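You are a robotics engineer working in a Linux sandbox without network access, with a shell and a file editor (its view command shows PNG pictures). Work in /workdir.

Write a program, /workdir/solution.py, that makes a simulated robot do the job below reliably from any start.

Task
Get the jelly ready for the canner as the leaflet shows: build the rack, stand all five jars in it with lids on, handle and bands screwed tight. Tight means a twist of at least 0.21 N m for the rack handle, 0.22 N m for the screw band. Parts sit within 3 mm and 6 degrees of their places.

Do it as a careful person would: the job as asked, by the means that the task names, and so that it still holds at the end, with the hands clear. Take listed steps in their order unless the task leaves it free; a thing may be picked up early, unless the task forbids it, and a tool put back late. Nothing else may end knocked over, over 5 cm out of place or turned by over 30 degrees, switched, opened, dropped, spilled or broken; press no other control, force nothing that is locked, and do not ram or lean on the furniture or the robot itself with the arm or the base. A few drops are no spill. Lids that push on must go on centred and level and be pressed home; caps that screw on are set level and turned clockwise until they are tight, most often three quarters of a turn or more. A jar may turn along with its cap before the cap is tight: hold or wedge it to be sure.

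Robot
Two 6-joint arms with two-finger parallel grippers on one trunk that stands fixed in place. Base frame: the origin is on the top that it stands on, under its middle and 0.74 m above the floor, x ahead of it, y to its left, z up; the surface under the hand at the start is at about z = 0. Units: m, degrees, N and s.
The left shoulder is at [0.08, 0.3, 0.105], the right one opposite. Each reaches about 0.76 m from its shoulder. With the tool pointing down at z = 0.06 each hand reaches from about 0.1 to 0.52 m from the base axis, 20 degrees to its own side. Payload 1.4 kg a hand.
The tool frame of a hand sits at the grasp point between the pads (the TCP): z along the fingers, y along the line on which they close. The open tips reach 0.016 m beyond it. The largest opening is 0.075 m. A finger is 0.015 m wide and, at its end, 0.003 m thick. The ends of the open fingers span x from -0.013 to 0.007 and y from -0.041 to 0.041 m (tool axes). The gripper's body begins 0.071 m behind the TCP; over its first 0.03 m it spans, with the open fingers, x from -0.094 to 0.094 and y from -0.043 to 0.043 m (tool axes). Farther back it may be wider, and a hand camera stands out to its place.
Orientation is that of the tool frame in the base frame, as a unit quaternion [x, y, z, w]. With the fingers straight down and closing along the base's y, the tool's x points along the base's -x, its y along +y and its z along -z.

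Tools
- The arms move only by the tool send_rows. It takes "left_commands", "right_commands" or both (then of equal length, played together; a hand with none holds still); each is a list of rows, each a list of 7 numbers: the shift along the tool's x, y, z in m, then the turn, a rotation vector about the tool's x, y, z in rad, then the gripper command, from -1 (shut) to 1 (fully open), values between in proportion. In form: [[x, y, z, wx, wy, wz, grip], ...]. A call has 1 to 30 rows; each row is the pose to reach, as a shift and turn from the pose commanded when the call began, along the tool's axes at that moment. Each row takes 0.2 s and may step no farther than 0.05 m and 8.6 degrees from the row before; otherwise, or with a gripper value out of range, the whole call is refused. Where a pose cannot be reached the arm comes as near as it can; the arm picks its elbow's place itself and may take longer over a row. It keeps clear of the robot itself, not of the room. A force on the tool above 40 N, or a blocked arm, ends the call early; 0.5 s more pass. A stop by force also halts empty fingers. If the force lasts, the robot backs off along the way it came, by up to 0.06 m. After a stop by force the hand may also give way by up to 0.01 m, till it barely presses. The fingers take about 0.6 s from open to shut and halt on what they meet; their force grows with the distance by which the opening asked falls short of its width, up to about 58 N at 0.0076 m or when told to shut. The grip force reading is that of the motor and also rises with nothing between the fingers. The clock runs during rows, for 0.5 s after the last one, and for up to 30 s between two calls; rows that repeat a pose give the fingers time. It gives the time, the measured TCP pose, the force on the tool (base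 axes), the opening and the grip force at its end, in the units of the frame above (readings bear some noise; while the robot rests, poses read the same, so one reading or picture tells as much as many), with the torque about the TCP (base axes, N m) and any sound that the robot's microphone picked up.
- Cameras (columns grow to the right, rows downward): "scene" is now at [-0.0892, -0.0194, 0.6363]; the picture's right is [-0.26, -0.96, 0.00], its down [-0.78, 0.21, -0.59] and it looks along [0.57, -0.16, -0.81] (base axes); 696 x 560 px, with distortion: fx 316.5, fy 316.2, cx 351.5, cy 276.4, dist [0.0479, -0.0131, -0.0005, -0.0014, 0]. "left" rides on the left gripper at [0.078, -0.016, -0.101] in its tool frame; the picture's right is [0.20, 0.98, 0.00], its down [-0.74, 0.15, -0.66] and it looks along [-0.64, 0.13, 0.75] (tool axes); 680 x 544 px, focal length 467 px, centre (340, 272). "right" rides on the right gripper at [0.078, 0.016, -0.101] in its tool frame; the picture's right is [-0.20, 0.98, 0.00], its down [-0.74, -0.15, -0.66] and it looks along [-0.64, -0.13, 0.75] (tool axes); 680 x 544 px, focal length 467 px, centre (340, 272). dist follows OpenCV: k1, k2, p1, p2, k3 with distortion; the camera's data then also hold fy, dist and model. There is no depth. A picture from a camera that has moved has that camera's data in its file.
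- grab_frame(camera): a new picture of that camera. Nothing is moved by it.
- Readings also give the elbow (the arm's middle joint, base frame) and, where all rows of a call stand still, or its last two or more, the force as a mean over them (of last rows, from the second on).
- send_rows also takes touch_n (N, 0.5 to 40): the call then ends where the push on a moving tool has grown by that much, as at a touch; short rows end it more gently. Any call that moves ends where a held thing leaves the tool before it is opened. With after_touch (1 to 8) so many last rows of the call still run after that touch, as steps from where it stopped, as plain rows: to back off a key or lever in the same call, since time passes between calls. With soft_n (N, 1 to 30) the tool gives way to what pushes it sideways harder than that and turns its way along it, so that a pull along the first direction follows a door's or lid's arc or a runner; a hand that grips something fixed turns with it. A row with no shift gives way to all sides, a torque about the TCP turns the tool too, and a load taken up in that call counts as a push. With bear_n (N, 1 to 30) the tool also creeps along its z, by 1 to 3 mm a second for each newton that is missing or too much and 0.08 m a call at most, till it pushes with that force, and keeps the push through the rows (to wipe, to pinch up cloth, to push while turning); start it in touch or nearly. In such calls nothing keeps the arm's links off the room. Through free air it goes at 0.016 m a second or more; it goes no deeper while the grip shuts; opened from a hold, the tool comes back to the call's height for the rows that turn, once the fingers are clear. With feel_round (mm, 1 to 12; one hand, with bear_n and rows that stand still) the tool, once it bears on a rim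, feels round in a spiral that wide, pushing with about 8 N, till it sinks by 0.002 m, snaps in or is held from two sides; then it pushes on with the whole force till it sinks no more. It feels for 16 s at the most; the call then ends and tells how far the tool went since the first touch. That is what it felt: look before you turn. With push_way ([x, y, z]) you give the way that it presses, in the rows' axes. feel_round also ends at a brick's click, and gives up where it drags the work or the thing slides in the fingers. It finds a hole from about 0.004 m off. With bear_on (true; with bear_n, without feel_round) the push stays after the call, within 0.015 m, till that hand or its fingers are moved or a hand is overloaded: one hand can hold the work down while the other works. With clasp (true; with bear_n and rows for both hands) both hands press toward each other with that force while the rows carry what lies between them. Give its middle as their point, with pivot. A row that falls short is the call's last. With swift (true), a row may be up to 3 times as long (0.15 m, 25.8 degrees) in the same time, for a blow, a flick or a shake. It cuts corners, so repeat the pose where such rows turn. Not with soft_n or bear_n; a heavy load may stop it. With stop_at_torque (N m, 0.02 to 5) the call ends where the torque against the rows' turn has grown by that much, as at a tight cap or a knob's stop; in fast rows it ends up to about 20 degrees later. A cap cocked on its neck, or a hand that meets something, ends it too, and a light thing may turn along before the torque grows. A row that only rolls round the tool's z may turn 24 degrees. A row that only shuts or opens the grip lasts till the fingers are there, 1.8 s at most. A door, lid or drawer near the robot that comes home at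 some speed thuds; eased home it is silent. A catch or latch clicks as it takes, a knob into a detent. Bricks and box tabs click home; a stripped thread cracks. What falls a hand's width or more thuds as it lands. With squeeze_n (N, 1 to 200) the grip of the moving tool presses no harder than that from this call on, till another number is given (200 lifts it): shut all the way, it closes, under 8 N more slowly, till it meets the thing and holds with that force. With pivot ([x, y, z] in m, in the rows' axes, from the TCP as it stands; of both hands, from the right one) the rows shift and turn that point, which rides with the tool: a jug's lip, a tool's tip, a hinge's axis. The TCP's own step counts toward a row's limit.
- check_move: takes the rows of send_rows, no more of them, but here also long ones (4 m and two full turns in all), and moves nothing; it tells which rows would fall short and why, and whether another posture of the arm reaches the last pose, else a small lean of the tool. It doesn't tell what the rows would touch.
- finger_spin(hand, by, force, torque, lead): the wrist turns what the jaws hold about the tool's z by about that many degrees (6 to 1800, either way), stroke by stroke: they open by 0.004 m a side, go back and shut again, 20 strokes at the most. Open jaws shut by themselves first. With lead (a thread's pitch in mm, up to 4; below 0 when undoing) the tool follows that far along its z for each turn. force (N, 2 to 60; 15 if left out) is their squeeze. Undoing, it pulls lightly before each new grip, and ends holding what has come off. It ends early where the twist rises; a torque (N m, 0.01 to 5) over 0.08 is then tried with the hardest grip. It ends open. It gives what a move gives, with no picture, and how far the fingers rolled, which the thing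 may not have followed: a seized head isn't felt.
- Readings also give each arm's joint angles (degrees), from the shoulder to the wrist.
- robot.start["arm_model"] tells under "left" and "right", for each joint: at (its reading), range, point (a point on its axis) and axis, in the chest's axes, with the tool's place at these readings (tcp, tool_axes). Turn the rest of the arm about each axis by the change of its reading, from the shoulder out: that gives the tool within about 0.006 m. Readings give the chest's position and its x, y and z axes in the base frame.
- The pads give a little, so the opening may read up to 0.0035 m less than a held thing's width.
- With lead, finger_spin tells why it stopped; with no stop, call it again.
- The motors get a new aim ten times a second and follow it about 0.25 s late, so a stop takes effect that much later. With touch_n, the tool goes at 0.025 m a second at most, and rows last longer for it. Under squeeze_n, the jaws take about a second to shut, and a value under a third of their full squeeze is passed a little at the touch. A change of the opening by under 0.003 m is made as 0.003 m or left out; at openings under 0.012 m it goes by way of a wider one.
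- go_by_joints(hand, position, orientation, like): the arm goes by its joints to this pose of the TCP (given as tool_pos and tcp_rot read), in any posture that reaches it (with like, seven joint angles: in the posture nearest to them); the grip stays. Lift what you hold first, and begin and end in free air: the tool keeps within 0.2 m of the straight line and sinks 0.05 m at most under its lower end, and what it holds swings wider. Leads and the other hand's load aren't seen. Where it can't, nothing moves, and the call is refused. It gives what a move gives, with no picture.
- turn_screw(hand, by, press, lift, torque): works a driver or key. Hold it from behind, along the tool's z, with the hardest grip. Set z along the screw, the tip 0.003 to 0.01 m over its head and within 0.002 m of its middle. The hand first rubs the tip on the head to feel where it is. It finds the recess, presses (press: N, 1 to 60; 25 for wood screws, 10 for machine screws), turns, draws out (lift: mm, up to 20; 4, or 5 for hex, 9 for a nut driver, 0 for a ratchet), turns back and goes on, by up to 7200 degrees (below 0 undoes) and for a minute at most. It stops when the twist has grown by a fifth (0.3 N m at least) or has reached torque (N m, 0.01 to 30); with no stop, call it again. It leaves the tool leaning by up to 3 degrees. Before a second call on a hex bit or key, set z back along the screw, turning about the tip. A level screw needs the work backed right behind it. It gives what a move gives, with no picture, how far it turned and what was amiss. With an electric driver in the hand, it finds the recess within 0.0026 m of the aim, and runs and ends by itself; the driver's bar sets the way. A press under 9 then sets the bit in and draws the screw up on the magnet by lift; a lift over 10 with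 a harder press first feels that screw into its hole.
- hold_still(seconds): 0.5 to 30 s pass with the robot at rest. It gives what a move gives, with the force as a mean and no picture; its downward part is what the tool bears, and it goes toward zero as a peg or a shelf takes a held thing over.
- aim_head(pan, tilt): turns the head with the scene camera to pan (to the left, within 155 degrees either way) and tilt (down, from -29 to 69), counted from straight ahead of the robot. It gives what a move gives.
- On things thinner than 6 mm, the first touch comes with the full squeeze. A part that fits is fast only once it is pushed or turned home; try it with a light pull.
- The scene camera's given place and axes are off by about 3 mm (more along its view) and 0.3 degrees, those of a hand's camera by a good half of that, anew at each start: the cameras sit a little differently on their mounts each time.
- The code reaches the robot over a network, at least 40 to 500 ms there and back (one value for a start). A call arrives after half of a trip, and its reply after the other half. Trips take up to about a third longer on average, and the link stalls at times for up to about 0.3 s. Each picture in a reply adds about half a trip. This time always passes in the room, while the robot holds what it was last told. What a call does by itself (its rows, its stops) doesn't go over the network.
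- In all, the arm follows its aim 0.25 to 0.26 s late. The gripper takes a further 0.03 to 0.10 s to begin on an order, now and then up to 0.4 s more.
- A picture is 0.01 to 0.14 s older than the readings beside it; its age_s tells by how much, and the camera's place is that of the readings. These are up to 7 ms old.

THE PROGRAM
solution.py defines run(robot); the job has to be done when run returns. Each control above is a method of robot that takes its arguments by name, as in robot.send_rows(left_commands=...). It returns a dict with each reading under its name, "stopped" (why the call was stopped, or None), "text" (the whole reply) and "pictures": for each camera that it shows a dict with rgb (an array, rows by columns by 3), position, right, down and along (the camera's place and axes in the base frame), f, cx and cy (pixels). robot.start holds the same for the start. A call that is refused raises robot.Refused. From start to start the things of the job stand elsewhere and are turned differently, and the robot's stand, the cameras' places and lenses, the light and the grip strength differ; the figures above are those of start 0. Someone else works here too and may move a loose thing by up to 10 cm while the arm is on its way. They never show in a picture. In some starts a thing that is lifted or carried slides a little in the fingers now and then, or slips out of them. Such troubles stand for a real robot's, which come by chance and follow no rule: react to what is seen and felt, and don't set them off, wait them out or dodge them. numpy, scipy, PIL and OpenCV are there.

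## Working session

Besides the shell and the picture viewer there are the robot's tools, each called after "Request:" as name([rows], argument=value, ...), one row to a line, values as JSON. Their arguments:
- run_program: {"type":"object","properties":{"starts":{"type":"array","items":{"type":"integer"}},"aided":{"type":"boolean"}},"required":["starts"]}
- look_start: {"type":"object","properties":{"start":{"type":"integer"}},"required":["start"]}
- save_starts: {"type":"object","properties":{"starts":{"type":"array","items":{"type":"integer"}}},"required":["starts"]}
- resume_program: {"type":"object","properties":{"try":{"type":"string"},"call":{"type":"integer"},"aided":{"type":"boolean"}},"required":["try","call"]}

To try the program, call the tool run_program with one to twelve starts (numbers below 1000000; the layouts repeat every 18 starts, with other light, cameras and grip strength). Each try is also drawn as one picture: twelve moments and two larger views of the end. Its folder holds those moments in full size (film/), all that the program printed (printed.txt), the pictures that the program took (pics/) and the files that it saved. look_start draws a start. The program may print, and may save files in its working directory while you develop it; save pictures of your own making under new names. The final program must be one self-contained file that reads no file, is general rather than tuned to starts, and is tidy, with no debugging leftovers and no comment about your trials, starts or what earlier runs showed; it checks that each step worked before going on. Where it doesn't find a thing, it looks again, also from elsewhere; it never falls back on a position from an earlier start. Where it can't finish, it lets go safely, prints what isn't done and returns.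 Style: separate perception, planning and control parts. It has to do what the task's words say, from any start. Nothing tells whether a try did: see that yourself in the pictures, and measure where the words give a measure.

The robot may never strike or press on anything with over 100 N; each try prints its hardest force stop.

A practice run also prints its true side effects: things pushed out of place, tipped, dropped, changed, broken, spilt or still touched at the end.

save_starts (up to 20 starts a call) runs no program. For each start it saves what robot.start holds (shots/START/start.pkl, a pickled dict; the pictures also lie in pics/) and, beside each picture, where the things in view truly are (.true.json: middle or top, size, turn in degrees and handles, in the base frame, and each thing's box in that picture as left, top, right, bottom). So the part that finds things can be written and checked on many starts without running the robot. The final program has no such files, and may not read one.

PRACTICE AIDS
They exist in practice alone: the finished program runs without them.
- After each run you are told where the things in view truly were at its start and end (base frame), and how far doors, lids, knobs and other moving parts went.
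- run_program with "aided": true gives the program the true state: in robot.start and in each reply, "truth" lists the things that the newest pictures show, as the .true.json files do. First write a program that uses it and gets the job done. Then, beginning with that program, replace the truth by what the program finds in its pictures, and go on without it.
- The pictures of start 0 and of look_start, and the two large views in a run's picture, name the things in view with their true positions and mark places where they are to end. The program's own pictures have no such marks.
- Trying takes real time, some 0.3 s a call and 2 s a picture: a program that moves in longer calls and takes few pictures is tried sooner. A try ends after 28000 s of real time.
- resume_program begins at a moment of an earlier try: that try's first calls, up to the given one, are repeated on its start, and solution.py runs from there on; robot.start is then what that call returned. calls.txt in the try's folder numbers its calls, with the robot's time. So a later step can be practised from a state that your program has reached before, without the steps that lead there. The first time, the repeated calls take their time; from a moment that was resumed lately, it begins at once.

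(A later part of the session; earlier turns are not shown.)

```bash
cd /workdir && cat dev/src/40_arm.py dev/src/26_close.py
```

```text
# ---------------------------------------------------------------------------
# Control: one arm
# ---------------------------------------------------------------------------

FRICTION = np.radians([0.3, 0.75, 0.5, 0.45, 0.52, 0.48])    # how far a moving joint trails its aim
FLEX = np.radians([0, 0.03, 0.02, 0.45, 0.4, 0])              # bend beyond the motor, per N m
BACKLASH = np.radians([0.18, 0.06, 0.04, 0.03, 0.1, 0.04])
STAND_TILT = np.array([0, -0.016, 0])
STIFFNESS = np.array([80, 80, 80, 40, 10, 10.0])             # N m a radian


def eased(rows):
    """Shares of a way, one for each row, that slow down toward its end."""
    return np.sin(np.linspace(0, 0.45 * np.pi, int(1.4 * rows) + 3)[1:]) / np.sin(0.45 * np.pi)


class ArmModel:
    """What lies between an arm's readings and where its hand and camera truly are."""

    # The unknowns: offsets of the joints, the camera's seat, the links' flex, and the shift and tilt of the whole arm.
    SPREAD = np.r_[np.repeat([0.01, 0.04, 0.0004, 0.003], 3), 0.6, 1.5, 0.3, 0.6, np.full(3, 0.003), 0.005, 0.005]

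    def __init__(self, side, mount, home, values=None):
        """At the joint readings `home`, those of the start, the tool is about where it is read to be."""
        self.side, self.home = side, home
        self.values = np.zeros(len(self.SPREAD)) if values is None else values
        self.offset = self.values[:6]
        self.mount = mount @ nudge(self.values[6:12])
        self.flex = FLEX * (1 + np.r_[0, self.values[12:16], 0])
        tilt = pose(rot(np.r_[self.values[19:21], 0] + STAND_TILT))
        astray = forward(side, self.true_joints(home, 0), tilt) - forward(side, home)
        self.stand = shifted(tilt, self.values[16:19] - astray[:3, 3])

    def links(self, q):
        return link_frames(self.side, q, self.stand)

    def tool(self, q):
        return forward(self.side, q, self.stand)

    def true_joints(self, read, ways, torques=None):
        torques = gravity_torques(read) if torques is None else torques
        return read + self.offset + self.flex * torques - BACKLASH * ways

    def read_joints(self, true, ways=0):
        read = true - self.offset
        return read - self.flex * gravity_torques(read) + BACKLASH * ways

    def joints(self, tool, margin=0.02):
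        """Joints for a true tool pose if the arm can get there, else None."""
        q = solve_joints(self.side, inverse(self.stand) @ tool)
        if q is None:
            return None
        read = q - self.offset
        return q if np.all((read > JOINT_LOW + margin) & (read < JOINT_HIGH - margin)) else None


class Setback(Exception):
    """A step has not gone as planned."""


class Link:
    """The line to the robot. It passes each reply on to both arms."""

    def __init__(self, robot):
        self.robot, self.arms = robot, []

    def call(self, name, **arguments):
        """Uses one of the robot's controls. Returns why that ended early, if it did."""
        try:
            reply = getattr(self.robot, name)(**arguments)
        except self.robot.Refused as refusal:
            raise Setback(f'refused: {refusal}') from refusal
        for arm in self.arms:
            arm.take_reading(reply)
        return reply.get('stopped')

    def picture(self, camera):
        return self.robot.grab_frame(camera=camera)['pictures'][camera]


class Arm:
    """Moves one arm in true coordinates, leading each soft joint by what it trails."""

    def __init__(self, link, side):
        self.link, self.side = link, side
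        self.opening, self.load = FULL_OPENING, 0.0
        self.ways, self.bias, self.friction = np.zeros(6), np.zeros(6), FRICTION.copy()
        self.take_reading(link.robot.start)
        self.aim = self.read.copy()
        self.model = ArmModel(side, camera_mount(side), self.read)
        link.arms.append(self)

    def take_reading(self, reply):
        side = self.side
        angles = np.array(reply[side + '_joint angles'], float)[[0, 1, 3, 4, 5, 6]] - (0, 0, 90, 90, 90, 0)
        q = np.radians(angles) * ((-1, 1, 1, 1, -1, -1) if side == 'left' else 1)
        told = pose(Rotation.from_quat(reply[side + '_tcp_rot']).as_matrix(), reply[side + '_tool_pos'])
        weights = np.array([10, 10, 10, 1, 1, 1.0])
        system = np.vstack([jacobian(side, q) * weights[:, None], np.eye(6)])
        self.read = q + np.linalg.lstsq(system, np.r_[gap(forward(side, q), told) * weights, np.zeros(6)],
                                        rcond=None)[0]
        self.width = reply[side + '_gripper_width']
        self.force = np.array(reply[side + '_wrist_force'])
        self.torque = np.array(reply[side + '_torque'])

    @property
    def q(self):
        return self.model.true_joints(self.read, self.ways)

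    @property
    def tool(self):
        return self.model.tool(self.q)

    def send(self, aims, **options):
        """Plays a list of joint aims."""
        tools, grip = [forward(self.side, self.aim)], float(np.clip(2 * self.opening / FULL_OPENING - 1, -1, 1))
        for aim in aims:
            start, end = tools[-1], forward(self.side, np.clip(aim, JOINT_LOW, JOINT_HIGH))
            step = gap(start, end)
            parts = int(max(np.linalg.norm(step[:3]) / 0.049, np.linalg.norm(step[3:]) / 0.147)) + 1
            tools += [blend(start, end, (k + 1) / parts) for k in range(parts)]
        for k in range(0, len(tools) - 1, 30):
            steps = [inverse(tools[k]) @ tool for tool in tools[k + 1:k + 31]]
            rows = [[*step[:3, 3].tolist(), *rotvec(step[:3, :3]).tolist(), grip] for step in steps]
            if stopped := self.link.call('send_rows', **{self.side + '_commands': rows}, **options):
                note('stopped', stopped, force=self.force, torque=self.torque, at=self.tool)  #dev
                for arm in self.link.arms:
                    arm.reset_aim()
                raise Setback(f'the {self.side} arm was stopped: {stopped}')
        self.aim = np.clip(aims[-1], JOINT_LOW, JOINT_HIGH)

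    def reset_aim(self):
        """Makes the present pose the commanded one, which a stopped call leaves unknown for both arms."""
        self.aim = np.clip(self.read + self.bias, JOINT_LOW, JOINT_HIGH)
        tool = forward(self.side, self.aim)
        self.link.call('go_by_joints', hand=self.side, position=tool[:3, 3].tolist(),
                       orientation=Rotation.from_matrix(tool[:3, :3]).as_quat().tolist())

    def follow(self, path, push=None):
        """Runs through true joint positions, one a row, pressing with the force `push`."""
        last, ways, aims = self.q, self.ways.copy(), []
        moved = np.zeros(6)
        for q in path:
            moving = np.abs(q - last) > 0.002
            moved = np.where(moving & (np.sign(q - last) != ways), 0, moved) + np.abs(q - last) * moving
            ways = np.where(moving, np.sign(q - last), ways)
            last = np.where(moving, q, last)
            aims.append(self.model.read_joints(q, ways) + self.sag(q, push) + self.friction * ways * (moved > 0))
        self.send(aims)
        self.ways = ways
        if push is None:
            surplus = (self.aim - self.read - self.sag(last) - self.friction * ways) * (moved > 0.03)
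            self.bias += 0.25 * np.clip(surplus, -0.006, 0.006)
            self.friction += 0.1 * np.clip(surplus, -0.006, 0.006) * ways

    def sag(self, q, push=None):
        """How far the aim has to lie beyond q to bear the load and to press."""
        force = self.load * UP + (0 if push is None else push)
        return self.bias + jacobian(self.side, q)[:3].T @ force / STIFFNESS

    def pass_through(self, tools, push=None):
        """Runs through true tool poses, one a row."""
        path = [self.model.joints(tool, -0.03) for tool in tools]
        if any(q is None for q in path):
            raise Setback(f"a pose is out of the {self.side} arm's reach")
        self.follow(path, push)

    def move(self, tool, step=0.02):
        """Goes straight to a true tool pose, easing into it."""
        start = self.tool
        way = gap(start, tool)
        rows = max(np.linalg.norm(way[:3]) / step, np.linalg.norm(way[3:]) / 0.14)
        self.pass_through([blend(start, tool, part) for part in eased(rows)])

    def drive(self, start, end, rows):
        """Runs straight from one joint position to another in about so many rows, easing into it."""
        self.follow(start + np.outer(eased(rows), end - start))

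    def turn(self, frame, angle, start=None, push=None):
        """Turns the tool about the axis of a frame, from where it is or from the pose given."""
        start = self.tool if start is None else start
        angles = np.linspace(0, angle, int(abs(angle) / 0.13) + 2)[1:]
        self.pass_through([turned(start, frame, part) for part in angles], push)

    def press(self, force):
        """Presses down with this force where it is; with none, it takes the strain off what it touches."""
        self.follow([self.q] * 2, push=-force * UP)

    def open(self, width):
        self.opening = width
        self.send([self.aim])

    def shut(self, squeeze):
        self.opening = 0.0
        self.send([self.aim], squeeze_n=squeeze)

    def landing(self, q, point, height):
        """These joints with the shoulder alone turned till a point of the tool is at that height."""
        q = q.copy()
        for _ in range(3):
            at = apply(self.model.tool(q), point)
            q[1] += (at[2] - height) / max(shoulder_lever(self.side, q, at), 0.08)
        return q

    def trim(self, point, goal, slack):
        """Makes small moves of the wrist till the shoulder alone would lower a point of the tool onto the goal.

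        Friction lets a joint stop anywhere near its aim, but always in the same place if it comes from one side."""
        lead = np.zeros(6)
        for attempt in range(9):
            q = self.landing(self.q, point, goal[2])
            landed, tolerance = apply(self.model.tool(q), point), slack + 0.00005 * attempt
            miss = (goal - landed)[:2]
            if np.linalg.norm(miss) < tolerance:
                break
            axes, points = joint_lines(self.model.links(q))
            levers = np.cross(axes, landed - points)[:, :2]
            for joints in ([5], [3, 5], [4, 5], [3, 4]):
                change = np.linalg.lstsq(levers[joints].T, miss, rcond=None)[0]
                if np.linalg.norm(levers[joints].T @ change - miss) < 0.7 * tolerance and np.abs(change).max() < 0.035:
                    break
            wanted, end = self.read[joints] + change, self.read + self.sag(self.q)
            end[joints] += change + 0.8 * self.friction[joints] + lead[joints]
            back = end.copy()
            back[joints] -= np.radians(2.2)
            self.send([back, back, (back + end) / 2, end])
            self.ways[joints] = 1
            lead[joints] += (wanted - self.read[joints]) / (attempt + 1.5)
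        note('trim', n=attempt, miss=miss * 1e3)  #dev

    def lower(self, point, height, **options):
        """Slowly lowers a point of the tool toward a height, by the shoulder alone. Returns how low it has got.

        The joints are so soft that a centimetre too far presses with a few newtons only."""
        q = self.q
        end = self.read + self.sag(q) + self.landing(q, point, height) - q + self.friction * (0, 1, 0, 0, 0, 0)
        rows = int(abs(apply(self.tool, point)[2] - height) / 0.002) + 2
        self.send(np.linspace(self.aim, end, rows)[1:], **options)
        self.ways[1] = 1
        return apply(self.tool, point)[2]

    def twist_about(self, frame):
        """The torque on the hand about a frame's axis."""
        return (self.torque + np.cross(self.tool[:3, 3] - frame[:3, 3], self.force)) @ frame[:3, 2]

    def look(self):
        view = View(self.link.picture(self.side), self.tool @ self.model.mount)
        hide_hand(view, self.tool, self.width)
        return view


# ---------------------------------------------------------------------------
# Perception: close looks with a hand's camera
# ---------------------------------------------------------------------------

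GOOD_FIT = 0.42
RACK_ON_PLATE = pose(rot(UP * 0.1 * np.pi), -PLATE_TOP * UP)    # the leaflet has a ring between two spokes of holes
STANDING = np.array([0.003, 0.003, 0.002, 0.012, 0.012, 0.02])


def levelled(frame, height=None):
    """The frame stood upright, at its own height or the one given."""
    up = frame[:3, 2] * np.sign(frame[2, 2])
    place = frame[:3, 3] if height is None else frame[:3, 3] * (1, 1, 0) + height * UP
    return pose(rot(np.cross(up, UP)) @ frame[:3, :3], place)


def swung(frame):
    """The frame, and the same turned by up to a tenth of a turn either way."""
    return [frame @ pose(rot(UP * angle)) for angle in sorted(np.linspace(-0.6, 0.6, 13), key=abs)]


def hide_part(view, part, spare=0.0):
    """Masks a part, but for the openings in it."""
    out = ring(20)[0]
    if part.kind is BAND and not spare:
        for ways in zip(out, np.roll(out, 1, 0)):
            view.hide(apply(part.frame, [way * radius + z * UP for way in ways for radius, z in BAND_SECTION]), 2)
        return
    for radius, low, high in part.kind.hull if part.kind is not DIVIDER else part.kind.hull[1:]:
        view.hide(apply(part.frame, np.vstack([out * (radius + spare) + z * UP for z in (low, high + spare)])))


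def hide_nearer(view, parts, point):
    for part in parts:
        if distance(part.middle, view.eye) < distance(point, view.eye) - 0.02:
            hide_part(view, part, 0.001)


def attitudes(view, world, part):
    """A part in every way that it may stand or lie, on the same line of sight. From afar these look alike."""
    kind, axis = part.kind, part.frame[:3, 2]
    if kind in (DIVIDER, HANDLE):
        return [part.frame]
    poses = []
    for rest in world.rests(kind):
        way = rest[:3, 2] * (-1 if kind is SPACER and rest[:3, 2] @ axis < 0 else 1)
        turn = Rotation.align_vectors([way], [axis])[0].as_matrix() @ part.frame[:3, :3]
        middle = view.on_level(view.project(part.middle), Part(kind, rest).middle[2] + world.ground(part.middle))
        poses.append(pose(turn, middle - kind.hull[-1][2] / 2 * way))
    return poses


def handle_poses(view, world, handle):
    """A lying handle swung a little about its knob, with either end on whatever may be under it."""
    seen, axis = apply(handle.frame, KNOB * UP), handle.frame[:3, 2]
    for swing, below_knob in itertools.product((0, -0.1, 0.1, -0.22, 0.22), world.grounds(seen)):
        knob = view.on_level(view.project(seen), below_knob + 0.0165)
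        foot = knob * (1, 1, 0) - KNOB * heading(bearing(axis) + swing)
        for below_foot in world.grounds(foot):
            way = unit(knob - foot - (below_foot + 0.009) * UP)
            yield pose(rot(np.cross(axis, way)) @ handle.frame[:3, :3], knob - KNOB * way)


def resting_poses(view, world, part):
    """How a part that is about there may rest. A jar or a band may stand aslant over a mat's edge."""
    radius, point = part.kind.hull[0][0], part.frame[:3, 3]
    if part.kind is HANDLE and not part.upright:
        return [part.frame, *handle_poses(view, world, part)]
    if part.frame[2, 2] < 0.7 or part.kind not in (JAR, BAND) or abs(world.inside_mat(point)) > radius + 0.012:
        return [part.frame]
    inward = unit([world.inside_mat(point + 0.001 * axis) - world.inside_mat(point) for axis in np.eye(3)])
    turn = levelled(part.frame)[:3, :3]
    return [part.frame] + [pose(rot(slope * np.cross(inward, UP)) @ turn, point * (1, 1, 0) + height * UP)
                           for slope, height in ((0, 0), (0, MAT_TOP), (0.17, 0.004), (0.28, 0.0065))]


def leaning(part):
    """A part tipped a little in every direction, as when it has come to rest on something."""
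    return [pose(rot(0.22 * way), part.middle + 0.003 * UP) @ shifted(part.frame, -part.middle) for way in ring(6)[0]]


def locate(view, world, part, search):
    """The pose of a part that lies within `search` of where it is thought to, or None."""
    hide_nearer(view, [other for other in world.loose + world.racked() if other is not part], part.middle)
    shape, spread = part.kind.shape, (search / 2, search / 2, 0.003, 0.04, 0.04, 0.15)
    frame, fit = fit_outline(view, shape, resting_poses(view, world, part), spread, search)
    if part.kind is HANDLE:
        again = fit_outline(view, shape, resting_poses(view, world, Part(HANDLE, frame)), spread, search / 2)
        frame, fit = max((frame, fit), again, key=second)
    elif part.kind is SPACER or part.kind in world.upset:
        other, other_fit = fit_outline(view, shape, attitudes(view, world, part), spread, search)
        frame, fit = (other, other_fit) if other_fit > fit + 0.03 else (frame, fit)
    least = GOOD_FIT * (0.8 if part.kind in (JAR, SEALED_JAR) and not part.upright else 1)
    if fit < least + 0.1:
        other, other_fit = fit_outline(view, shape, leaning(part), (0.01, 0.01, 0.006, 0.1, 0.1, 0.15), search)
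        frame, fit = (other, other_fit) if other_fit > least + 0.1 else (frame, fit)
    note('locate', part.kind.name, fit=fit, at=frame, moved=gap(part.frame, frame), truth=(part.kind, frame))  #dev
    if fit < least:
        return None
    return levelled(frame) if abs(frame[2, 2]) > 0.998 else frame


def locate_in_hand(view, tool, cargo, grip):
    """The cargo's pose in tool axes, or None. Between flat pads it can slide and swivel."""
    pads = apply(cargo.frame, grip.height * UP)
    for angles, search, enough in (((0, -0.08, 0.08), 0.005, 0.6), ((-0.18, 0.18, -0.3, 0.3, 0), 0.012, GOOD_FIT)):
        guesses = [tool @ pose(rot((0, angle, 0)), pads) @ shifted(cargo.frame, -pads) for angle in angles]
        frame, fit = fit_outline(view, cargo.kind.shape, guesses, (0.6 * search, 0.001, 0.6 * search, 0.03, 0.08, 0.03),
                                 search, tool[:3, :3])
        note('in hand', cargo.kind.name, fit=fit, moved=gap(cargo.frame, inverse(tool) @ frame))  #dev
        if fit > enough * (0.6 if cargo.kind is DIVIDER else 1):
            return inverse(tool) @ frame
    return None


def locate_rack(view, world, wide=False):
    """The rack's pose by the holes in its plate, else by the outlines of its parts, or None."""
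    if sighting := sight_plate(view, world.rack[:3, 3]):
        rack = view.frame @ sighting[0] @ RACK_ON_PLATE
        rack = rack @ fifths(rack, world.rack)
        note('plate', n=sighting[1], moved=gap(world.rack, rack))  #dev
    else:
        parts = [(part.kind.shape, inverse(world.rack) @ part.frame) for part in world.racked()]
        guesses = swung(world.rack) if wide else [world.rack]
        rack, fit = fit_outline(view, Group([(PLATE, pose())] + parts), guesses, STANDING, 0.015 if wide else 0.008)
        note('rack', fit=fit, moved=gap(world.rack, rack))  #dev
        if fit < (1 if wide else 0.7) * GOOD_FIT:
            return None
    world.rack = levelled(rack, 0)
    return rack


def locate_racked(view, world, shape, frame, place):
    """The pose of something that stands about there in a place of the rack, or None."""
    hide_nearer(view, world.racked(place), frame[:3, 3])
    found, fit = fit_outline(view, shape, swung(frame) if shape is DIVIDER.shape else [frame], STANDING, 0.007)
    if shape is LID.shape:
        found, fit = fit_outline(view, shape, [found, frame], (0.004, 0.004, 0.002, 0.08, 0.08, 0.001), 0.015)
    note('racked', fit=fit, moved=gap(frame, found))  #dev
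    return found if fit > GOOD_FIT else None


def locate_seat(view, world, kind, place):
    """The pose that a part is to take in the rack, as this picture shows it, or None."""
    if kind not in (LID, BAND):
        rack = locate_rack(view, world)
        return None if rack is None else rack @ world.seat(kind, place)
    shape = JAR.shape if kind is LID else LIDDED_JAR
    if (jar := locate_racked(view, world, shape, world.rack @ world.placed[JAR, place], place)) is None:
        return None
    world.placed[JAR, place] = levelled(inverse(world.rack) @ jar, JAR.seat)
    seat = jar @ pose(place=(LID.seat - JAR.seat) * UP)
    if kind is BAND:
        lid, fit = fit_outline(view, LID.shape, [seat], (0.002, 0.002, 0.001, 0.03, 0.03, 0.001), 0.007)
        note('lid', fit=fit, moved=gap(seat, lid), truth=(LID, lid), truth2=(JAR, jar))  #dev
        seat = shifted(lid if fit > GOOD_FIT else seat, (BAND.seat - LID.seat) * UP)
    return seat


def measure_seated(view, world, kind, place):
    """How far a part in the rack is off its place, as a shift and a turn, or None. Notes how it stands."""
    if kind not in (LID, BAND):
        locate_rack(view, world)
    if (found := locate_racked(view, world, kind.shape, world.rack @ world.placed[kind, place], place)) is None:
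        return None
    found = inverse(world.rack) @ found
    if kind is DIVIDER:
        found = found @ fifths(found, np.eye(4))
    world.placed[kind, place] = found if kind is LID else levelled(found, kind.seat)
    return gap(world.seat(kind, place), found)


def sits_well(kind, off):
    """Judges what `measure_seated` gives. What was felt to slide home sits well even if it doesn't show."""
    if off is None:
        return kind not in (HANDLE, LID, BAND)
    askew = np.hypot(off[3], off[4]) > 0.05 or kind is DIVIDER and abs(off[5]) > 0.06
    return np.hypot(off[0], off[1]) < 0.006 and off[2] < (0.0065 if kind in (HANDLE, BAND) else 0.005) and not askew


def shows_jelly(view, middle):
    """Whether a jar's mouth is open, by the colour round its middle."""
    red, green, _ = np.median(sample(view.rgb.astype(np.float32), view.project(middle + 0.008 * ring(12)[0])), 0)
    return red > 1.8 * green


def hangs_on(view, world, band, place):
    """Whether the jar of a place has come along with its band, which has been raised to this pose."""
    standing = world.rack @ world.placed[JAR, place]
    hanging = pose(standing[:3, :3], band[:3, 3] - (BAND_ON_JAR + 0.002) * UP)
    hide_nearer(view, world.racked(place), standing[:3, 3])
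    fits = [fit_outline(view, LIDDED_JAR, [frame], (0.0015, 0.0015, 0.001, 0.012, 0.012, 0.02), 0.004)[1]
            for frame in (standing, hanging)]
    note('hangs', fits=np.array(fits), truth=(JAR, standing))  #dev
    return fits[1] > fits[0]


def locate_carried(view, carrier, frame):
    """The pose of the sealed jar that another hand holds about there, or None."""
    for finger in finger_slices(carrier.width):
        view.hide(apply(carrier.tool, finger[:3].reshape(-1, 3)), 6)
    found, fit = fit_outline(view, SEALED_JAR.shape, [frame], (0.004, 0.004, 0.004, 0.02, 0.02, 0.02), 0.012)
    note('carried', fit=fit, moved=gap(frame, found))  #dev
    return found if fit > GOOD_FIT else None
```

```bash
cd /workdir && cat dev/src/25_world.py dev/src/23_parts.py; cat dev/x2.py
```

```text
# ---------------------------------------------------------------------------
# Perception: what is known of the table
# ---------------------------------------------------------------------------

class World:
    """The furniture, the rack with what has been put into it, and the loose parts."""

    def __init__(self):
        self.mats, self.leaflet, self.rack = [], None, None
        self.cloth, self.pucks, self.loose, self.ghosts = [], [], [], []
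        self.placed = {}    # the poses, in the rack's frame, of parts by their kind and place
        self.sealed, self.tight, self.handle_turn = set(), set(), 0.0
        self.upset = set()    # the kinds of which one has been dropped

    def seat(self, kind, place):
        """Where a part belongs, in the rack's frame. Lids and bands belong on their jar, wherever that stands."""
        if kind in (LID, BAND):
            spot = self.placed[JAR, place][:3, 3]
        else:
            spot = apply(self.placed[DIVIDER, 0], RINGS[place]) if kind.count > 1 else np.zeros(3)
        return pose(place=spot * (1, 1, 0) + kind.seat * UP)

    def open_places(self, kind):
        """The places that lack a part of this kind and are ready for it."""
        if kind is SEALED_JAR:
            ready = self.sealed
        elif kind is JAR:
            ready = set(range(5)) - self.sealed if (HANDLE, 0) in self.placed else ()
        else:
            ready = [0] if kind is SPACER else self.places(KINDS[KINDS.index(kind) - 1])
        return [place for place in ready if (kind, place) not in self.placed]

    def places(self, kind):
        return [place for placed, place in self.placed if placed is kind]

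    def not_tight(self, kind):
        screwed = self.places(kind) if kind in (HANDLE, BAND, SEALED_JAR) else ()
        return [place for place in screwed if (kind, place) not in self.tight]

    def wanted(self, kind):
        """How many parts of a kind have yet to go into the rack."""
        total = len(self.sealed) if kind is SEALED_JAR else kind.count - len(self.sealed) * (kind.count > 1)
        return total - len(self.places(kind))

    def missing(self, kind):
        return self.wanted(kind) > sum(part.kind is kind for part in self.loose)

    def undone(self):
        kinds = (*KINDS, SEALED_JAR)
        return ([f'{self.wanted(kind)} {kind.name}(s) not in the rack' for kind in kinds if self.wanted(kind)]
                + [f'a {kind.name} not screwed tight' for kind in kinds for _ in self.not_tight(kind)])

    def in_rack(self, point):
        return distance(point, self.rack[:3, 3]) < PLATE_RADIUS

    def rests(self, kind):
        return [*kind.rests, *kind.falls] if kind in self.upset else kind.rests

    def take(self, part):
        if part in self.loose:
            self.loose.remove(part)
            on_puck = part.kind is LID and abs(part.frame[2, 3] - PUCK_TOP - 0.002) < 0.004
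            if on_puck and all(distance(part.middle, puck) > 0.03 for puck in self.pucks):
                self.pucks.append(part.frame[:3, 3])

    def put(self, kind, place):
        self.placed[kind, place] = self.seat(kind, place)

    def unseat(self, kind, place):
        """Counts a part in the rack as a loose one again."""
        self.loose.append(Part(kind, self.rack @ self.placed.pop((kind, place)), sure=True))
        self.upset.add(kind)

    def seal(self, place, band):
        """Counts a jar, its lid and its band, which has this pose, as one thing from now on."""
        for kind in (JAR, LID, BAND):
            del self.placed[kind, place]
        self.sealed.add(place)
        self.placed[SEALED_JAR, place] = levelled(inverse(self.rack) @ band, JAR.seat)

    def lose(self, part):
        """Notes that a part is not where it seemed to be."""
        if part in self.loose:
            self.loose.remove(part)
            self.ghosts.append(part)

    def doubt(self, kind):
        """Gives up the loose parts of a kind, so that others are looked for."""
        for part in [part for part in self.loose if part.kind is kind]:
            self.lose(part)

    def racked(self, skip=None):
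        """The parts in the rack, but for those in the place to be skipped."""
        return [Part(kind, self.rack @ frame) for (kind, place), frame in self.placed.items()
                if kind.count == 1 or place != skip]

    def inside_mat(self, point):
        """How far a point lies inside the edge of a mat; below 0 outside them."""
        return max(np.min(MAT_CORNERS[2, :2] - np.abs(apply(inverse(mat), point)[:2])) for mat in self.mats)

    def ground(self, point, radius=0.0):
        """The height of what a thing of this radius stands on."""
        return MAT_TOP * (self.inside_mat(point) > -radius)

    def grounds(self, point):
        """The heights that the ground may have at a point that is only roughly known, the likelier first."""
        return list(dict.fromkeys(self.ground(point, radius) for radius in (0, 0.012, -0.012)))

    def beside_mats(self):
        """The strips outside the mats, as columns. They hold a basket with a cloth in it, or a low tray."""
        strips = []
        for mat, sign in zip(sorted(self.mats, key=lambda mat: mat[1, 3]), (-1, 1)):
            corners = mat[:3, 3] * (1, 1, 0) + STRIP_CORNERS * (1, sign, 0)
            basket = any(abs(outline[:, 1].mean() - corners[:, 1].mean()) < 0.15 for outline in self.cloth)
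            strips.append((corners, 0.023, 0.085) if basket else (corners, 0, 0.043))
        return strips

    def columns(self, without=None, skip=None):
        """All that an arm has to keep clear of, each as a ground outline, a radius round it and a height."""
        columns = [(np.zeros(3), 0.06, 0.05), (np.zeros(3), 0.035, 0.7), (self.rack[:3, 3], PLATE_RADIUS, PLATE_TOP),
                   (self.rack[:3, 3], 0.004, STUD_TOP), *self.beside_mats()]
        for base in BASES.values():
            columns += [(base, 0.052, 0.14), (base + MAT_CORNERS * (0.25, 0.75, 0), 0, 0.008)]
        for part in np.linspace(0, 1, 24):
            edge = apply(self.leaflet, LEAFLET_CORNERS[1:3] + 1.5 * part * (LEAFLET_CORNERS[0] - LEAFLET_CORNERS[1]))
            columns.append((edge, 0.005, edge[0, 2] + 0.01))
        columns += [(apply(mat, MAT_CORNERS), 0, MAT_TOP) for mat in self.mats]
        columns += [(outline, 0, 0.105) for outline in self.cloth] + [(puck, 0.012, PUCK_TOP) for puck in self.pucks]
        parts = [part for part in self.loose + self.racked(skip) if without not in (part, part.kind)]
        return columns + [column for part in parts for column in part.columns()]

    def find_furniture(self, view):
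        """Finds the mats, the leaflet and the rack plate. Returns whether all are known."""
        overview = Overview(view)
        if len(mats := overview.find_mats()) == 2:
            self.mats = mats
            cloth = cv2.morphologyEx((overview.plan('cloth', 0.08) > 0.7).view(np.uint8), cv2.MORPH_OPEN, np.ones((7, 7)))
            outlines = cv2.findContours(cloth * self.zone(0.34), cv2.RETR_EXTERNAL, cv2.CHAIN_APPROX_SIMPLE)[0]
            self.cloth = [Overview.GRID[tuple(cv2.convexHull(outline)[:, 0].T[::-1])] for outline in outlines]
        self.leaflet = next(iter(overview.find_leaflet()), self.leaflet)
        self.rack = next(iter(overview.find_plate()), self.rack)
        return len(self.mats) == 2 and self.leaflet is not None and self.rack is not None

    def follow_plate(self, view):
        """Notes the rack's new place if a picture shows that it has been shifted."""
        for plate in Overview(view).find_plate():
            if 0.015 < distance(plate[:3, 3], self.rack[:3, 3]) < 0.13:
                self.rack = pose(self.rack[:3, :3], plate[:3, 3] * (1, 1, 0))

    def zone(self, beyond):
        """The cells of an overview that lie at most so far to the side of the mats' middles."""
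        sides = [mat[1, 3] for mat in self.mats]
        x, y = Overview.GRID[..., 0], Overview.GRID[..., 1]
        return (y > min(sides) - beyond) & (y < max(sides) + beyond) & (x < self.mats[0][0, 3] + 0.33)

    def open_zone(self):
        """The cells of an overview where a loose part may lie."""
        zone = self.zone(0.24).view(np.uint8)
        behind_leaflet = apply(self.leaflet, np.vstack([LEAFLET_CORNERS[1:3], LEAFLET_CORNERS[[3, 0]] * (2, 1.3, 0)]))
        strips = [corners + MAT_CORNERS * (0.2, 0, 0) + (0.03, 0, 0) for corners, _, _ in self.beside_mats()]
        for corners in [behind_leaflet] + strips:
            cells = (corners - Overview.GRID[0, 0])[:, 1::-1] / Overview.CELL
            cv2.fillConvexPoly(zone, cells.round().astype(np.int32), 0)
        return zone

    def update(self, view):
        """Checks the loose parts against a picture and adds missing ones."""
        overview, zone = Overview(view), self.open_zone()
        for part in self.racked():
            view.hide(hull_points(part.kind, part.frame), 2)
        for kind in (SEALED_JAR, JAR, BAND, HANDLE, DIVIDER, LID, SPACER):
            if kind is DIVIDER:
                view.hide(apply(self.rack, ring(20)[0] * PLATE_RADIUS + PLATE_TOP * UP), 1)
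                view.hide(apply(self.leaflet, LEAFLET_CORNERS + np.outer((0.04, 0.008, -0.008, -0.04), (0, 1, 0))), 1)
            if self.wanted(kind):
                self.update_kind(overview, zone, kind, self.wanted(kind))
            for part in self.loose:
                if part.kind is kind:
                    view.hide(hull_points(kind, part.frame), 2)

    def update_kind(self, overview, zone, kind, wanted):
        view = overview.view
        spots = [(Part(kind, shifted(frame, self.ground(frame[:3, 3]) * UP)), colour)
                 for frame, colour in overview.candidates(kind, self.rests(kind), zone, wanted + 4)
                 if colour > kind.least[0]]
        known = [part for part in self.loose if part.kind is kind]
        kept = [part for part in known if part.sure or part.near([spot for spot, _ in spots], 0.02)
                or view.shows(view.project(hull_points(kind, part.frame))).mean() < 0.8]
        ghosts = [ghost for ghost in self.ghosts if ghost.kind is kind]
        found = [(self.refine(view, spot) * colour, spot) for spot, colour in spots
                 if len(kept) < wanted and not spot.near(ghosts, 0.015)]
        for merit, spot in sorted(found, key=first, reverse=True):
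            if merit and len(kept) < wanted and not spot.near(kept, 0.03):
                kept.append(spot)
        unseen = [part for part in known if part not in kept][:wanted - len(kept)]
        self.loose = [part for part in self.loose if part.kind is not kind] + kept + unseen

    def refine(self, view, part):
        """Fits a part that shows by its colours to the picture's edges. Returns how well it fits, or 0."""
        kind, spread = part.kind, (0.008, 0.008, 0.003, 0.06, 0.06, 0.1)
        guesses = attitudes(view, self, part) if kind is SPACER or kind in self.upset else [part.frame]
        if kind is HANDLE and not part.upright:
            guesses = list(handle_poses(view, self, part))
        fits = [fit_outline(view, kind.shape, [guess], spread, 0.012) for guess in guesses]
        part.frame, fit = max([(fits[0][0], fits[0][1] + 0.11)] + fits, key=second)
        if part.upright and kind is not HANDLE:
            height = kind.rests[0][2, 3] + self.ground(part.middle, 0.8 * min(kind.hull[0][0], 0.03))
            foot = view.on_level(view.project(part.frame[:3, 3]), height)
            part.frame = pose(rot(UP * bearing(part.frame[:3, 0])), foot)
        fit = min(fit, max(map(second, fits)))
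        return fit * (fit > kind.least[1]) * (1 + 0.15 * part.upright)


# ---------------------------------------------------------------------------
# The parts
# ---------------------------------------------------------------------------

LEANS = (-30, -20, -10, 0, 10, 20, 30, 40)
STEEP_LEANS = (-90, -75, -60, -52, -45, -38, 45, 52, 60, 75, 90)
CROSS_LEANS = (-120, -105, -90, -75, -60, 75, 90, 105, 120)
KNOB_LEANS = (-90, -75, -60, -10, 0, 10, 15, 20, 30, 40, 45, 52, 60, 75, 90)    # at which the knob doesn't hide the rod


@dataclass(frozen=True)
class Grip:
    """A way to hold a part between the pads."""

    height: float           # of the gripped spot over the part's foot
    width: float
    depth: float = 0.008    # how far beyond the TCP that spot lies
    squeeze: float = 25
    leans: tuple = LEANS    # angles in degrees that the hand may make with the part's axis
    play: float = 0.016     # how much wider the fingers open to pass it

    @property
    def opening(self):
        return self.width + self.play


@dataclass(eq=False)
class Kind:
    """What is known of a sort of part. Heights count from its foot."""

    name: str
    shape: Turned
    hull: list              # cylinders (radius, from, to) that enclose it
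    marks: list             # spots (colour, point, size) by which it shows from afar
    least: tuple            # how well those marks and its outline have to show
    rests: list             # poses in which it may lie on a level top
    seat: float             # height of its foot in the finished rack
    entry: float            # height of its foot where it begins to go into that seat
    grips: list             # the first is the one by which it is put there
    count: int = 1
    falls: tuple = ()       # further poses in which it may lie once it has been dropped
    slack: float = 0.0003   # how far off its seat's axis it may be as it goes in
    folds: int = 36         # turns about its z that leave it the same
    weight: float = 0.1
    tilt: float = 1.0       # how far it may be tipped on its way
    seat_leans: tuple = (-30, 40)    # how far the hand may lean, in degrees, and still see it go in
    fussy: float = 1.5      # how much a lean counts against a grasp there


def lying(middle, height, headings, slope=0.0):
    """Poses on the side, with the point `middle` of the axis over the origin at that height."""
    return [pose(rot(UP * np.radians(angle)) @ rot((0, np.pi / 2 - slope, 0)), height * UP) @ pose(place=-middle * UP)
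            for angle in headings]


RINGS = [0.0658 * heading(0.4 * np.pi * k) for k in range(5)]
STUD_TOP, PUCK_TOP, KNOB, BAND_ON_JAR = 0.053, 0.017, 0.099, 0.0513
BAND_SECTION = np.array([(22.4, 0), (24.6, 0), (24.6, 13.5), (17.1, 13.5)]) / 1000
JAR_BODY = [(0, 3.4), (23.2, 3.4), (23.2, 40.6), (17.45, 47.7)]
JAR_RIMS = [(23.2, 3.4), (23.2, 40.6), (26, 2.2)]
JAR_WALLS = [[(23.2, 3.4), (23.2, 40.6)], [(26, 1), (26, 40.6)], [(23.2, 40.6), (17.45, 47.7)]]
LIDDED_JAR = Turned(JAR_BODY + [(17.45, 62), (22, 62), (22, 63.3), (0, 63.3)],
                    JAR_RIMS + [(22, 62), (22, 63.3), (8, 63.3)], JAR_WALLS)
PLATE = Turned([(0, 0), (30, 0), (30, 6), (0, 6)], [(104, 6)])

SPACER = Kind(
    'spacer', Turned([(4.35, 0), (10, 0), (10, 26), (4.35, 26)],
                     [(9.3, 26), (5.05, 26), (10, 0.75), (5.05, 0)], [[(10, 1), (10, 25)]]),
    hull=[(0.01, 0, 0.026)], marks=[('steel', z * UP, 0.005) for z in (0.007, 0.019)], least=(0.25, 0.45),
    rests=[pose()] + lying(0.013, 0.01, range(0, 180, 20)), seat=0.006, entry=STUD_TOP,
    grips=[Grip(0.019, 0.02, squeeze=20, leans=LEANS + STEEP_LEANS)])
DIVIDER = Kind(
    'divider', Wheel(([(4.6, 0), (13, 0), (13, 14), (4.6, 14)], [(12.3, 14), (4.6, 14)], [[(13, 3), (13, 13)]]),
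                     [middle + 0.0019 * UP for middle in RINGS], 0.02945, 0.0016),
    hull=[(0.097, 0, 0.0035), (0.013, 0, 0.014)],
    marks=[('steel', middle + 0.0295 * out, 0.002) for middle in RINGS for out in ring(8)[0]], least=(0.025, 0.42),
    rests=[pose(rot(UP * np.radians(angle))) for angle in range(0, 72, 4)], seat=0.032, entry=STUD_TOP, folds=5,
    grips=[Grip(0.009, 0.025, 0.0115, 40)], weight=0.5)
HANDLE = Kind(
    'handle', Wheel(([(0, 0), (8.3, 0), (9, 0.7), (9, 11.3), (5, 15.3), (5, 86.3), (11, 86.3), (14.4, 87.7),
                      (15.8, 91.1), (15.8, 106.9), (14.4, 110.3), (11, 111.7), (0, 111.7)], [(9, 0.7), (9, 11.3)],
                     [[(9, 0.7), (9, 11.3)], [(5, 15.3), (5, 86.3)], [(15.8, 91.1), (15.8, 106.9)]]),
                    [0.0911 * UP, 0.1069 * UP], 0.011, 0.0048),
    hull=[(0.009, 0, 0.086), (0.016, 0.086, 0.112)],
    marks=[('knob', KNOB * UP, 0.008)] + [('steel', z * UP, 0.003) for z in np.arange(0.005, 0.08, 0.014)],
    least=(0.08, 0.52), rests=[pose()] + lying(KNOB, 0.0165, range(0, 360, 6), 0.078), seat=0.046, entry=STUD_TOP,
    grips=[Grip(KNOB, 0.0316, 0.003, 40, KNOB_LEANS)]
    + [Grip(height, 0.01, 0.011, 40, CROSS_LEANS, 0.012) for height in (0.055, 0.03)],
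    weight=0.5, seat_leans=(-60, 20))
JAR = Kind(
    'jar', Turned(JAR_BODY + [(17.45, 53.6), (0, 53.6)], JAR_RIMS + [(17.45, 53.6), (20.8, 61), (17.6, 61)], JAR_WALLS),
    hull=[(0.026, 0, 0.047), (0.022, 0.047, 0.062)],
    marks=[('jelly', 0.012 * UP, 0.012)] + [('red', z * UP, 0.012) for z in (0.005, 0.025, 0.05)], least=(0.25, 0.25),
    rests=[pose()], falls=lying(0.031, 0.026, range(0, 360, 20)), seat=0.006, entry=0.036, count=5, slack=0.0007,
    grips=[Grip(0.055, 0.042, leans=LEANS + STEEP_LEANS)], weight=1.3, tilt=0.2)
LID = Kind(
    'lid', Turned([(0, 0), (22, 0), (22, 1.3), (0, 1.3)], [(22, 1.3), (22, 0), (8, 1.3)]),
    hull=[(0.022, 0, 0.002)], marks=[('steel', 0.014 * out, 0.009) for out in ring(8)[0]], least=(0.1, 0.6),
    rests=[pose(place=0.011 * UP)], falls=[pose(place=0.002 * UP)], seat=0.068, entry=0.07, count=5, slack=0.0004,
    grips=[Grip(0.0005, 0.044, 0.0122, 8)], seat_leans=(-20, 40), fussy=3)
BAND = Kind(
    'band', Turned([(22.4, 0), (24.6, 0), (24.5, 12.8), (23.85, 13.5), (17.1, 13.5), (17.1, 12.5), (22.4, 12.5)],
                   [(23.85, 13.5), (17.1, 13.5), (24.6, 0.1), (24.25, 2.35), (22.4, 0)], [[(24.55, 3), (24.55, 12)]]),
    hull=[(0.0246, 0, 0.0135)], marks=[('gold', 0.021 * out + 0.012 * UP, 0.004) for out in ring(10)[0]],
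    least=(0.08, 0.45), rests=[pose()], seat=0.062, entry=0.0693, count=5, seat_leans=(-20, 40), fussy=3,
    falls=[pose(rot((0, np.pi, 0)), 0.0135 * UP)] + lying(0.00675, 0.0246, range(0, 360, 20)),
    grips=[Grip(0.008, 0.0495, 0.009, leans=LEANS + (-135, -120, -90, -60, -45, 45, 60, 90, 120, 135))])
SEALED_JAR = replace(
    JAR, name='sealed jar',
    shape=Turned(JAR_BODY + [(17.45, 51.3), (24.6, 51.3), (24.5, 64.1), (23.85, 64.8), (0, 64.8)],
                 JAR_RIMS + [(23.85, 64.8), (17.1, 64.8), (24.6, 51.4), (24.25, 53.65)],
                 JAR_WALLS + [[(24.55, 54.3), (24.55, 63.3)]]),
    hull=[(0.026, 0, 0.065)], marks=[('red', z * UP, 0.012) for z in (0.008, 0.03)] + [('gold', 0.058 * UP, 0.012)],
    least=(0.1, 0.25), grips=[Grip(BAND_ON_JAR + 0.008, 0.0495, 0.009, 60, LEANS + STEEP_LEANS)], weight=1.4, tilt=0.3)
GLASS_GRIP = Grip(0.016, 0.052, 0.004, 60, play=0.023)
KINDS = (SPACER, DIVIDER, HANDLE, JAR, LID, BAND)    # in the leaflet's order


def hull_points(kind, frame):
    return apply(frame, np.vstack([ring(int(8 + 500 * radius))[0] * radius + z * UP for radius, low, high in kind.hull
                                   for z in np.linspace(low, high, int((high - low) / 0.012) + 2)]))


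@dataclass(eq=False)
class Part:
    kind: Kind
    frame: np.ndarray
    sure: bool = False    # seen from close by, or set down by a hand

    @property
    def middle(self):
        return apply(self.frame, self.kind.hull[-1][2] / 2 * UP)

    @property
    def upright(self):
        return abs(self.frame[2, 2]) > 0.7

    def near(self, others, reach):
        return any(distance(self.middle, other.middle) < reach for other in others)

    def columns(self):
        """The room that it takes, as columns for a map of heights."""
        slope = np.hypot(*self.frame[:2, 2])
        ends = [(apply(self.frame, [low * UP, high * UP]), radius) for radius, low, high in self.kind.hull]
        return [(axis, radius, axis[:, 2].max() + radius * slope) for axis, radius in ends]



def true_near(name, c):
    return min([t for t in Watch.truth if name in t['name']], key=lambda t: distance(t['centre'], c), default=None)

def run(robot):
    job = Job(robot); watch(job); world = job.world
    try:
        job.clear_view(); job.persist(job.find_table); job.persist(job.calibrate)
        place = int(world.rack[0, 3] * 1e4) % 5
        real = world.open_places
        world.open_places = lambda kind: [p for p in real(kind) if kind is not JAR or p == place]
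        world.missing = lambda kind: not any(p.kind is kind for p in world.loose)
        def trials(hand, place, room):
            seat = world.rack @ world.seat(BAND, place)
            frame = hand.facing(Spot(seat, place), room)
            level = frame @ inverse(hand.cargo.frame); away = np.cross(level[:3, 1], UP)
            S = [(10, 1.0), (0, 0), (15, 1.2), (6, .7)]; k0 = int(world.rack[1, 3] * 1e4) % 4; bad = 0
            for k in range(19):
                tilt, e = S[(k + k0) % 4] if k < 16 else (0, 0) if k % 2 == 0 else (10, 1.0)
                spin = inverse(seat) @ shifted(tipped(level, frame[:3, 3], np.radians(tilt)) @ hand.cargo.frame, -e / 1e3 * away)
                entry = hand.aim_at(place, spin); c = entry[:3, 3]
                lid, jar = true_near('flat', c), true_near('jelly', c)
                if jar and jar['foot_top_z'][0] > 0.012 or lid is None or lid['foot_top_z'][0] < .05 or lid['tilt'] > 2 and (bad := bad + 1) > 3:
                    note('END', str(jar), str(lid)); return
                s1 = s2 = 0
                if k >= 16 and not tilt:
                    hand.move(hand.over(entry, 0.002), 0.006)
                    r = job.link.robot.send_rows(**{hand.side + '_commands': [[0, 0, 0, 0, 0, 0, -1]] * 3}, bear_n=6, feel_round=3, push_way=(-hand.tool[2, :3]).tolist())
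                    for arm in job.link.arms: arm.take_reading(r)
                    note('FEEL', r['text'][:420].replace('\n', ' '))
                    for arm in job.link.arms: arm.reset_aim()
                    s2 = entry[2, 3] - hand.carried[2, 3]; tilt = -1
                else:
                    deep = 0.0045 if k < 16 else 0.009
                    s1 = s2 = hand.feel_down(entry, max(0.0045, min(0.0224 * np.radians(tilt) + 0.0015, 0.006)))
                    if tilt and s1 > -0.0015:
                        start, now = hand.tool, hand.carried
                        end = levelled(now, entry[2, 3] - deep) @ inverse(hand.cargo.frame)
                        hand.pass_through([blend(start, end, part) for part in np.linspace(0, 1, 7)[1:]])
                        s2 = entry[2, 3] - hand.carried[2, 3]
                hand.look(); band, l2 = true_near('band', c), true_near('flat', c)
                note('TRIAL', k=k, tilt=tilt, s1=1e3 * s1, s2=1e3 * s2, lid0=lid['tilt'], off=1e3 * (hand.carried - entry)[:2, 3], band=band and (round(1e3 * band['foot_top_z'][0]), band['tilt']), truth=(LID, entry), truth2=(JAR, entry))
                if s2 > 0.0058:
                    hand.turn(levelled(hand.carried), 0.7, push=0.5 * UP)
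                hand.move(hand.model.tool(hand.landing(hand.q, hand.foot, entry[2, 3] + 0.014)), 0.006)
            hand.look(); note('END', str(true_near('jelly', c)))
        put_in = Hand.put_in
        def patched(hand, place, room):
            if hand.cargo.kind is not BAND: return put_in(hand, place, room)
            trials(hand, place, room); raise Cap()
        Hand.put_in = patched
        for kind in KINDS:
            for _ in range(4):
                if job.attempt(job.install, kind): break
                job.persist(job.recover)
            else: raise Cap()
    except Cap: pass
    finally:
        pickle.dump(Watch.log, open('log.pkl', 'wb')); print('t=%.0f real=%.0f' % (Watch.t, time.time() - Watch.t0))
```

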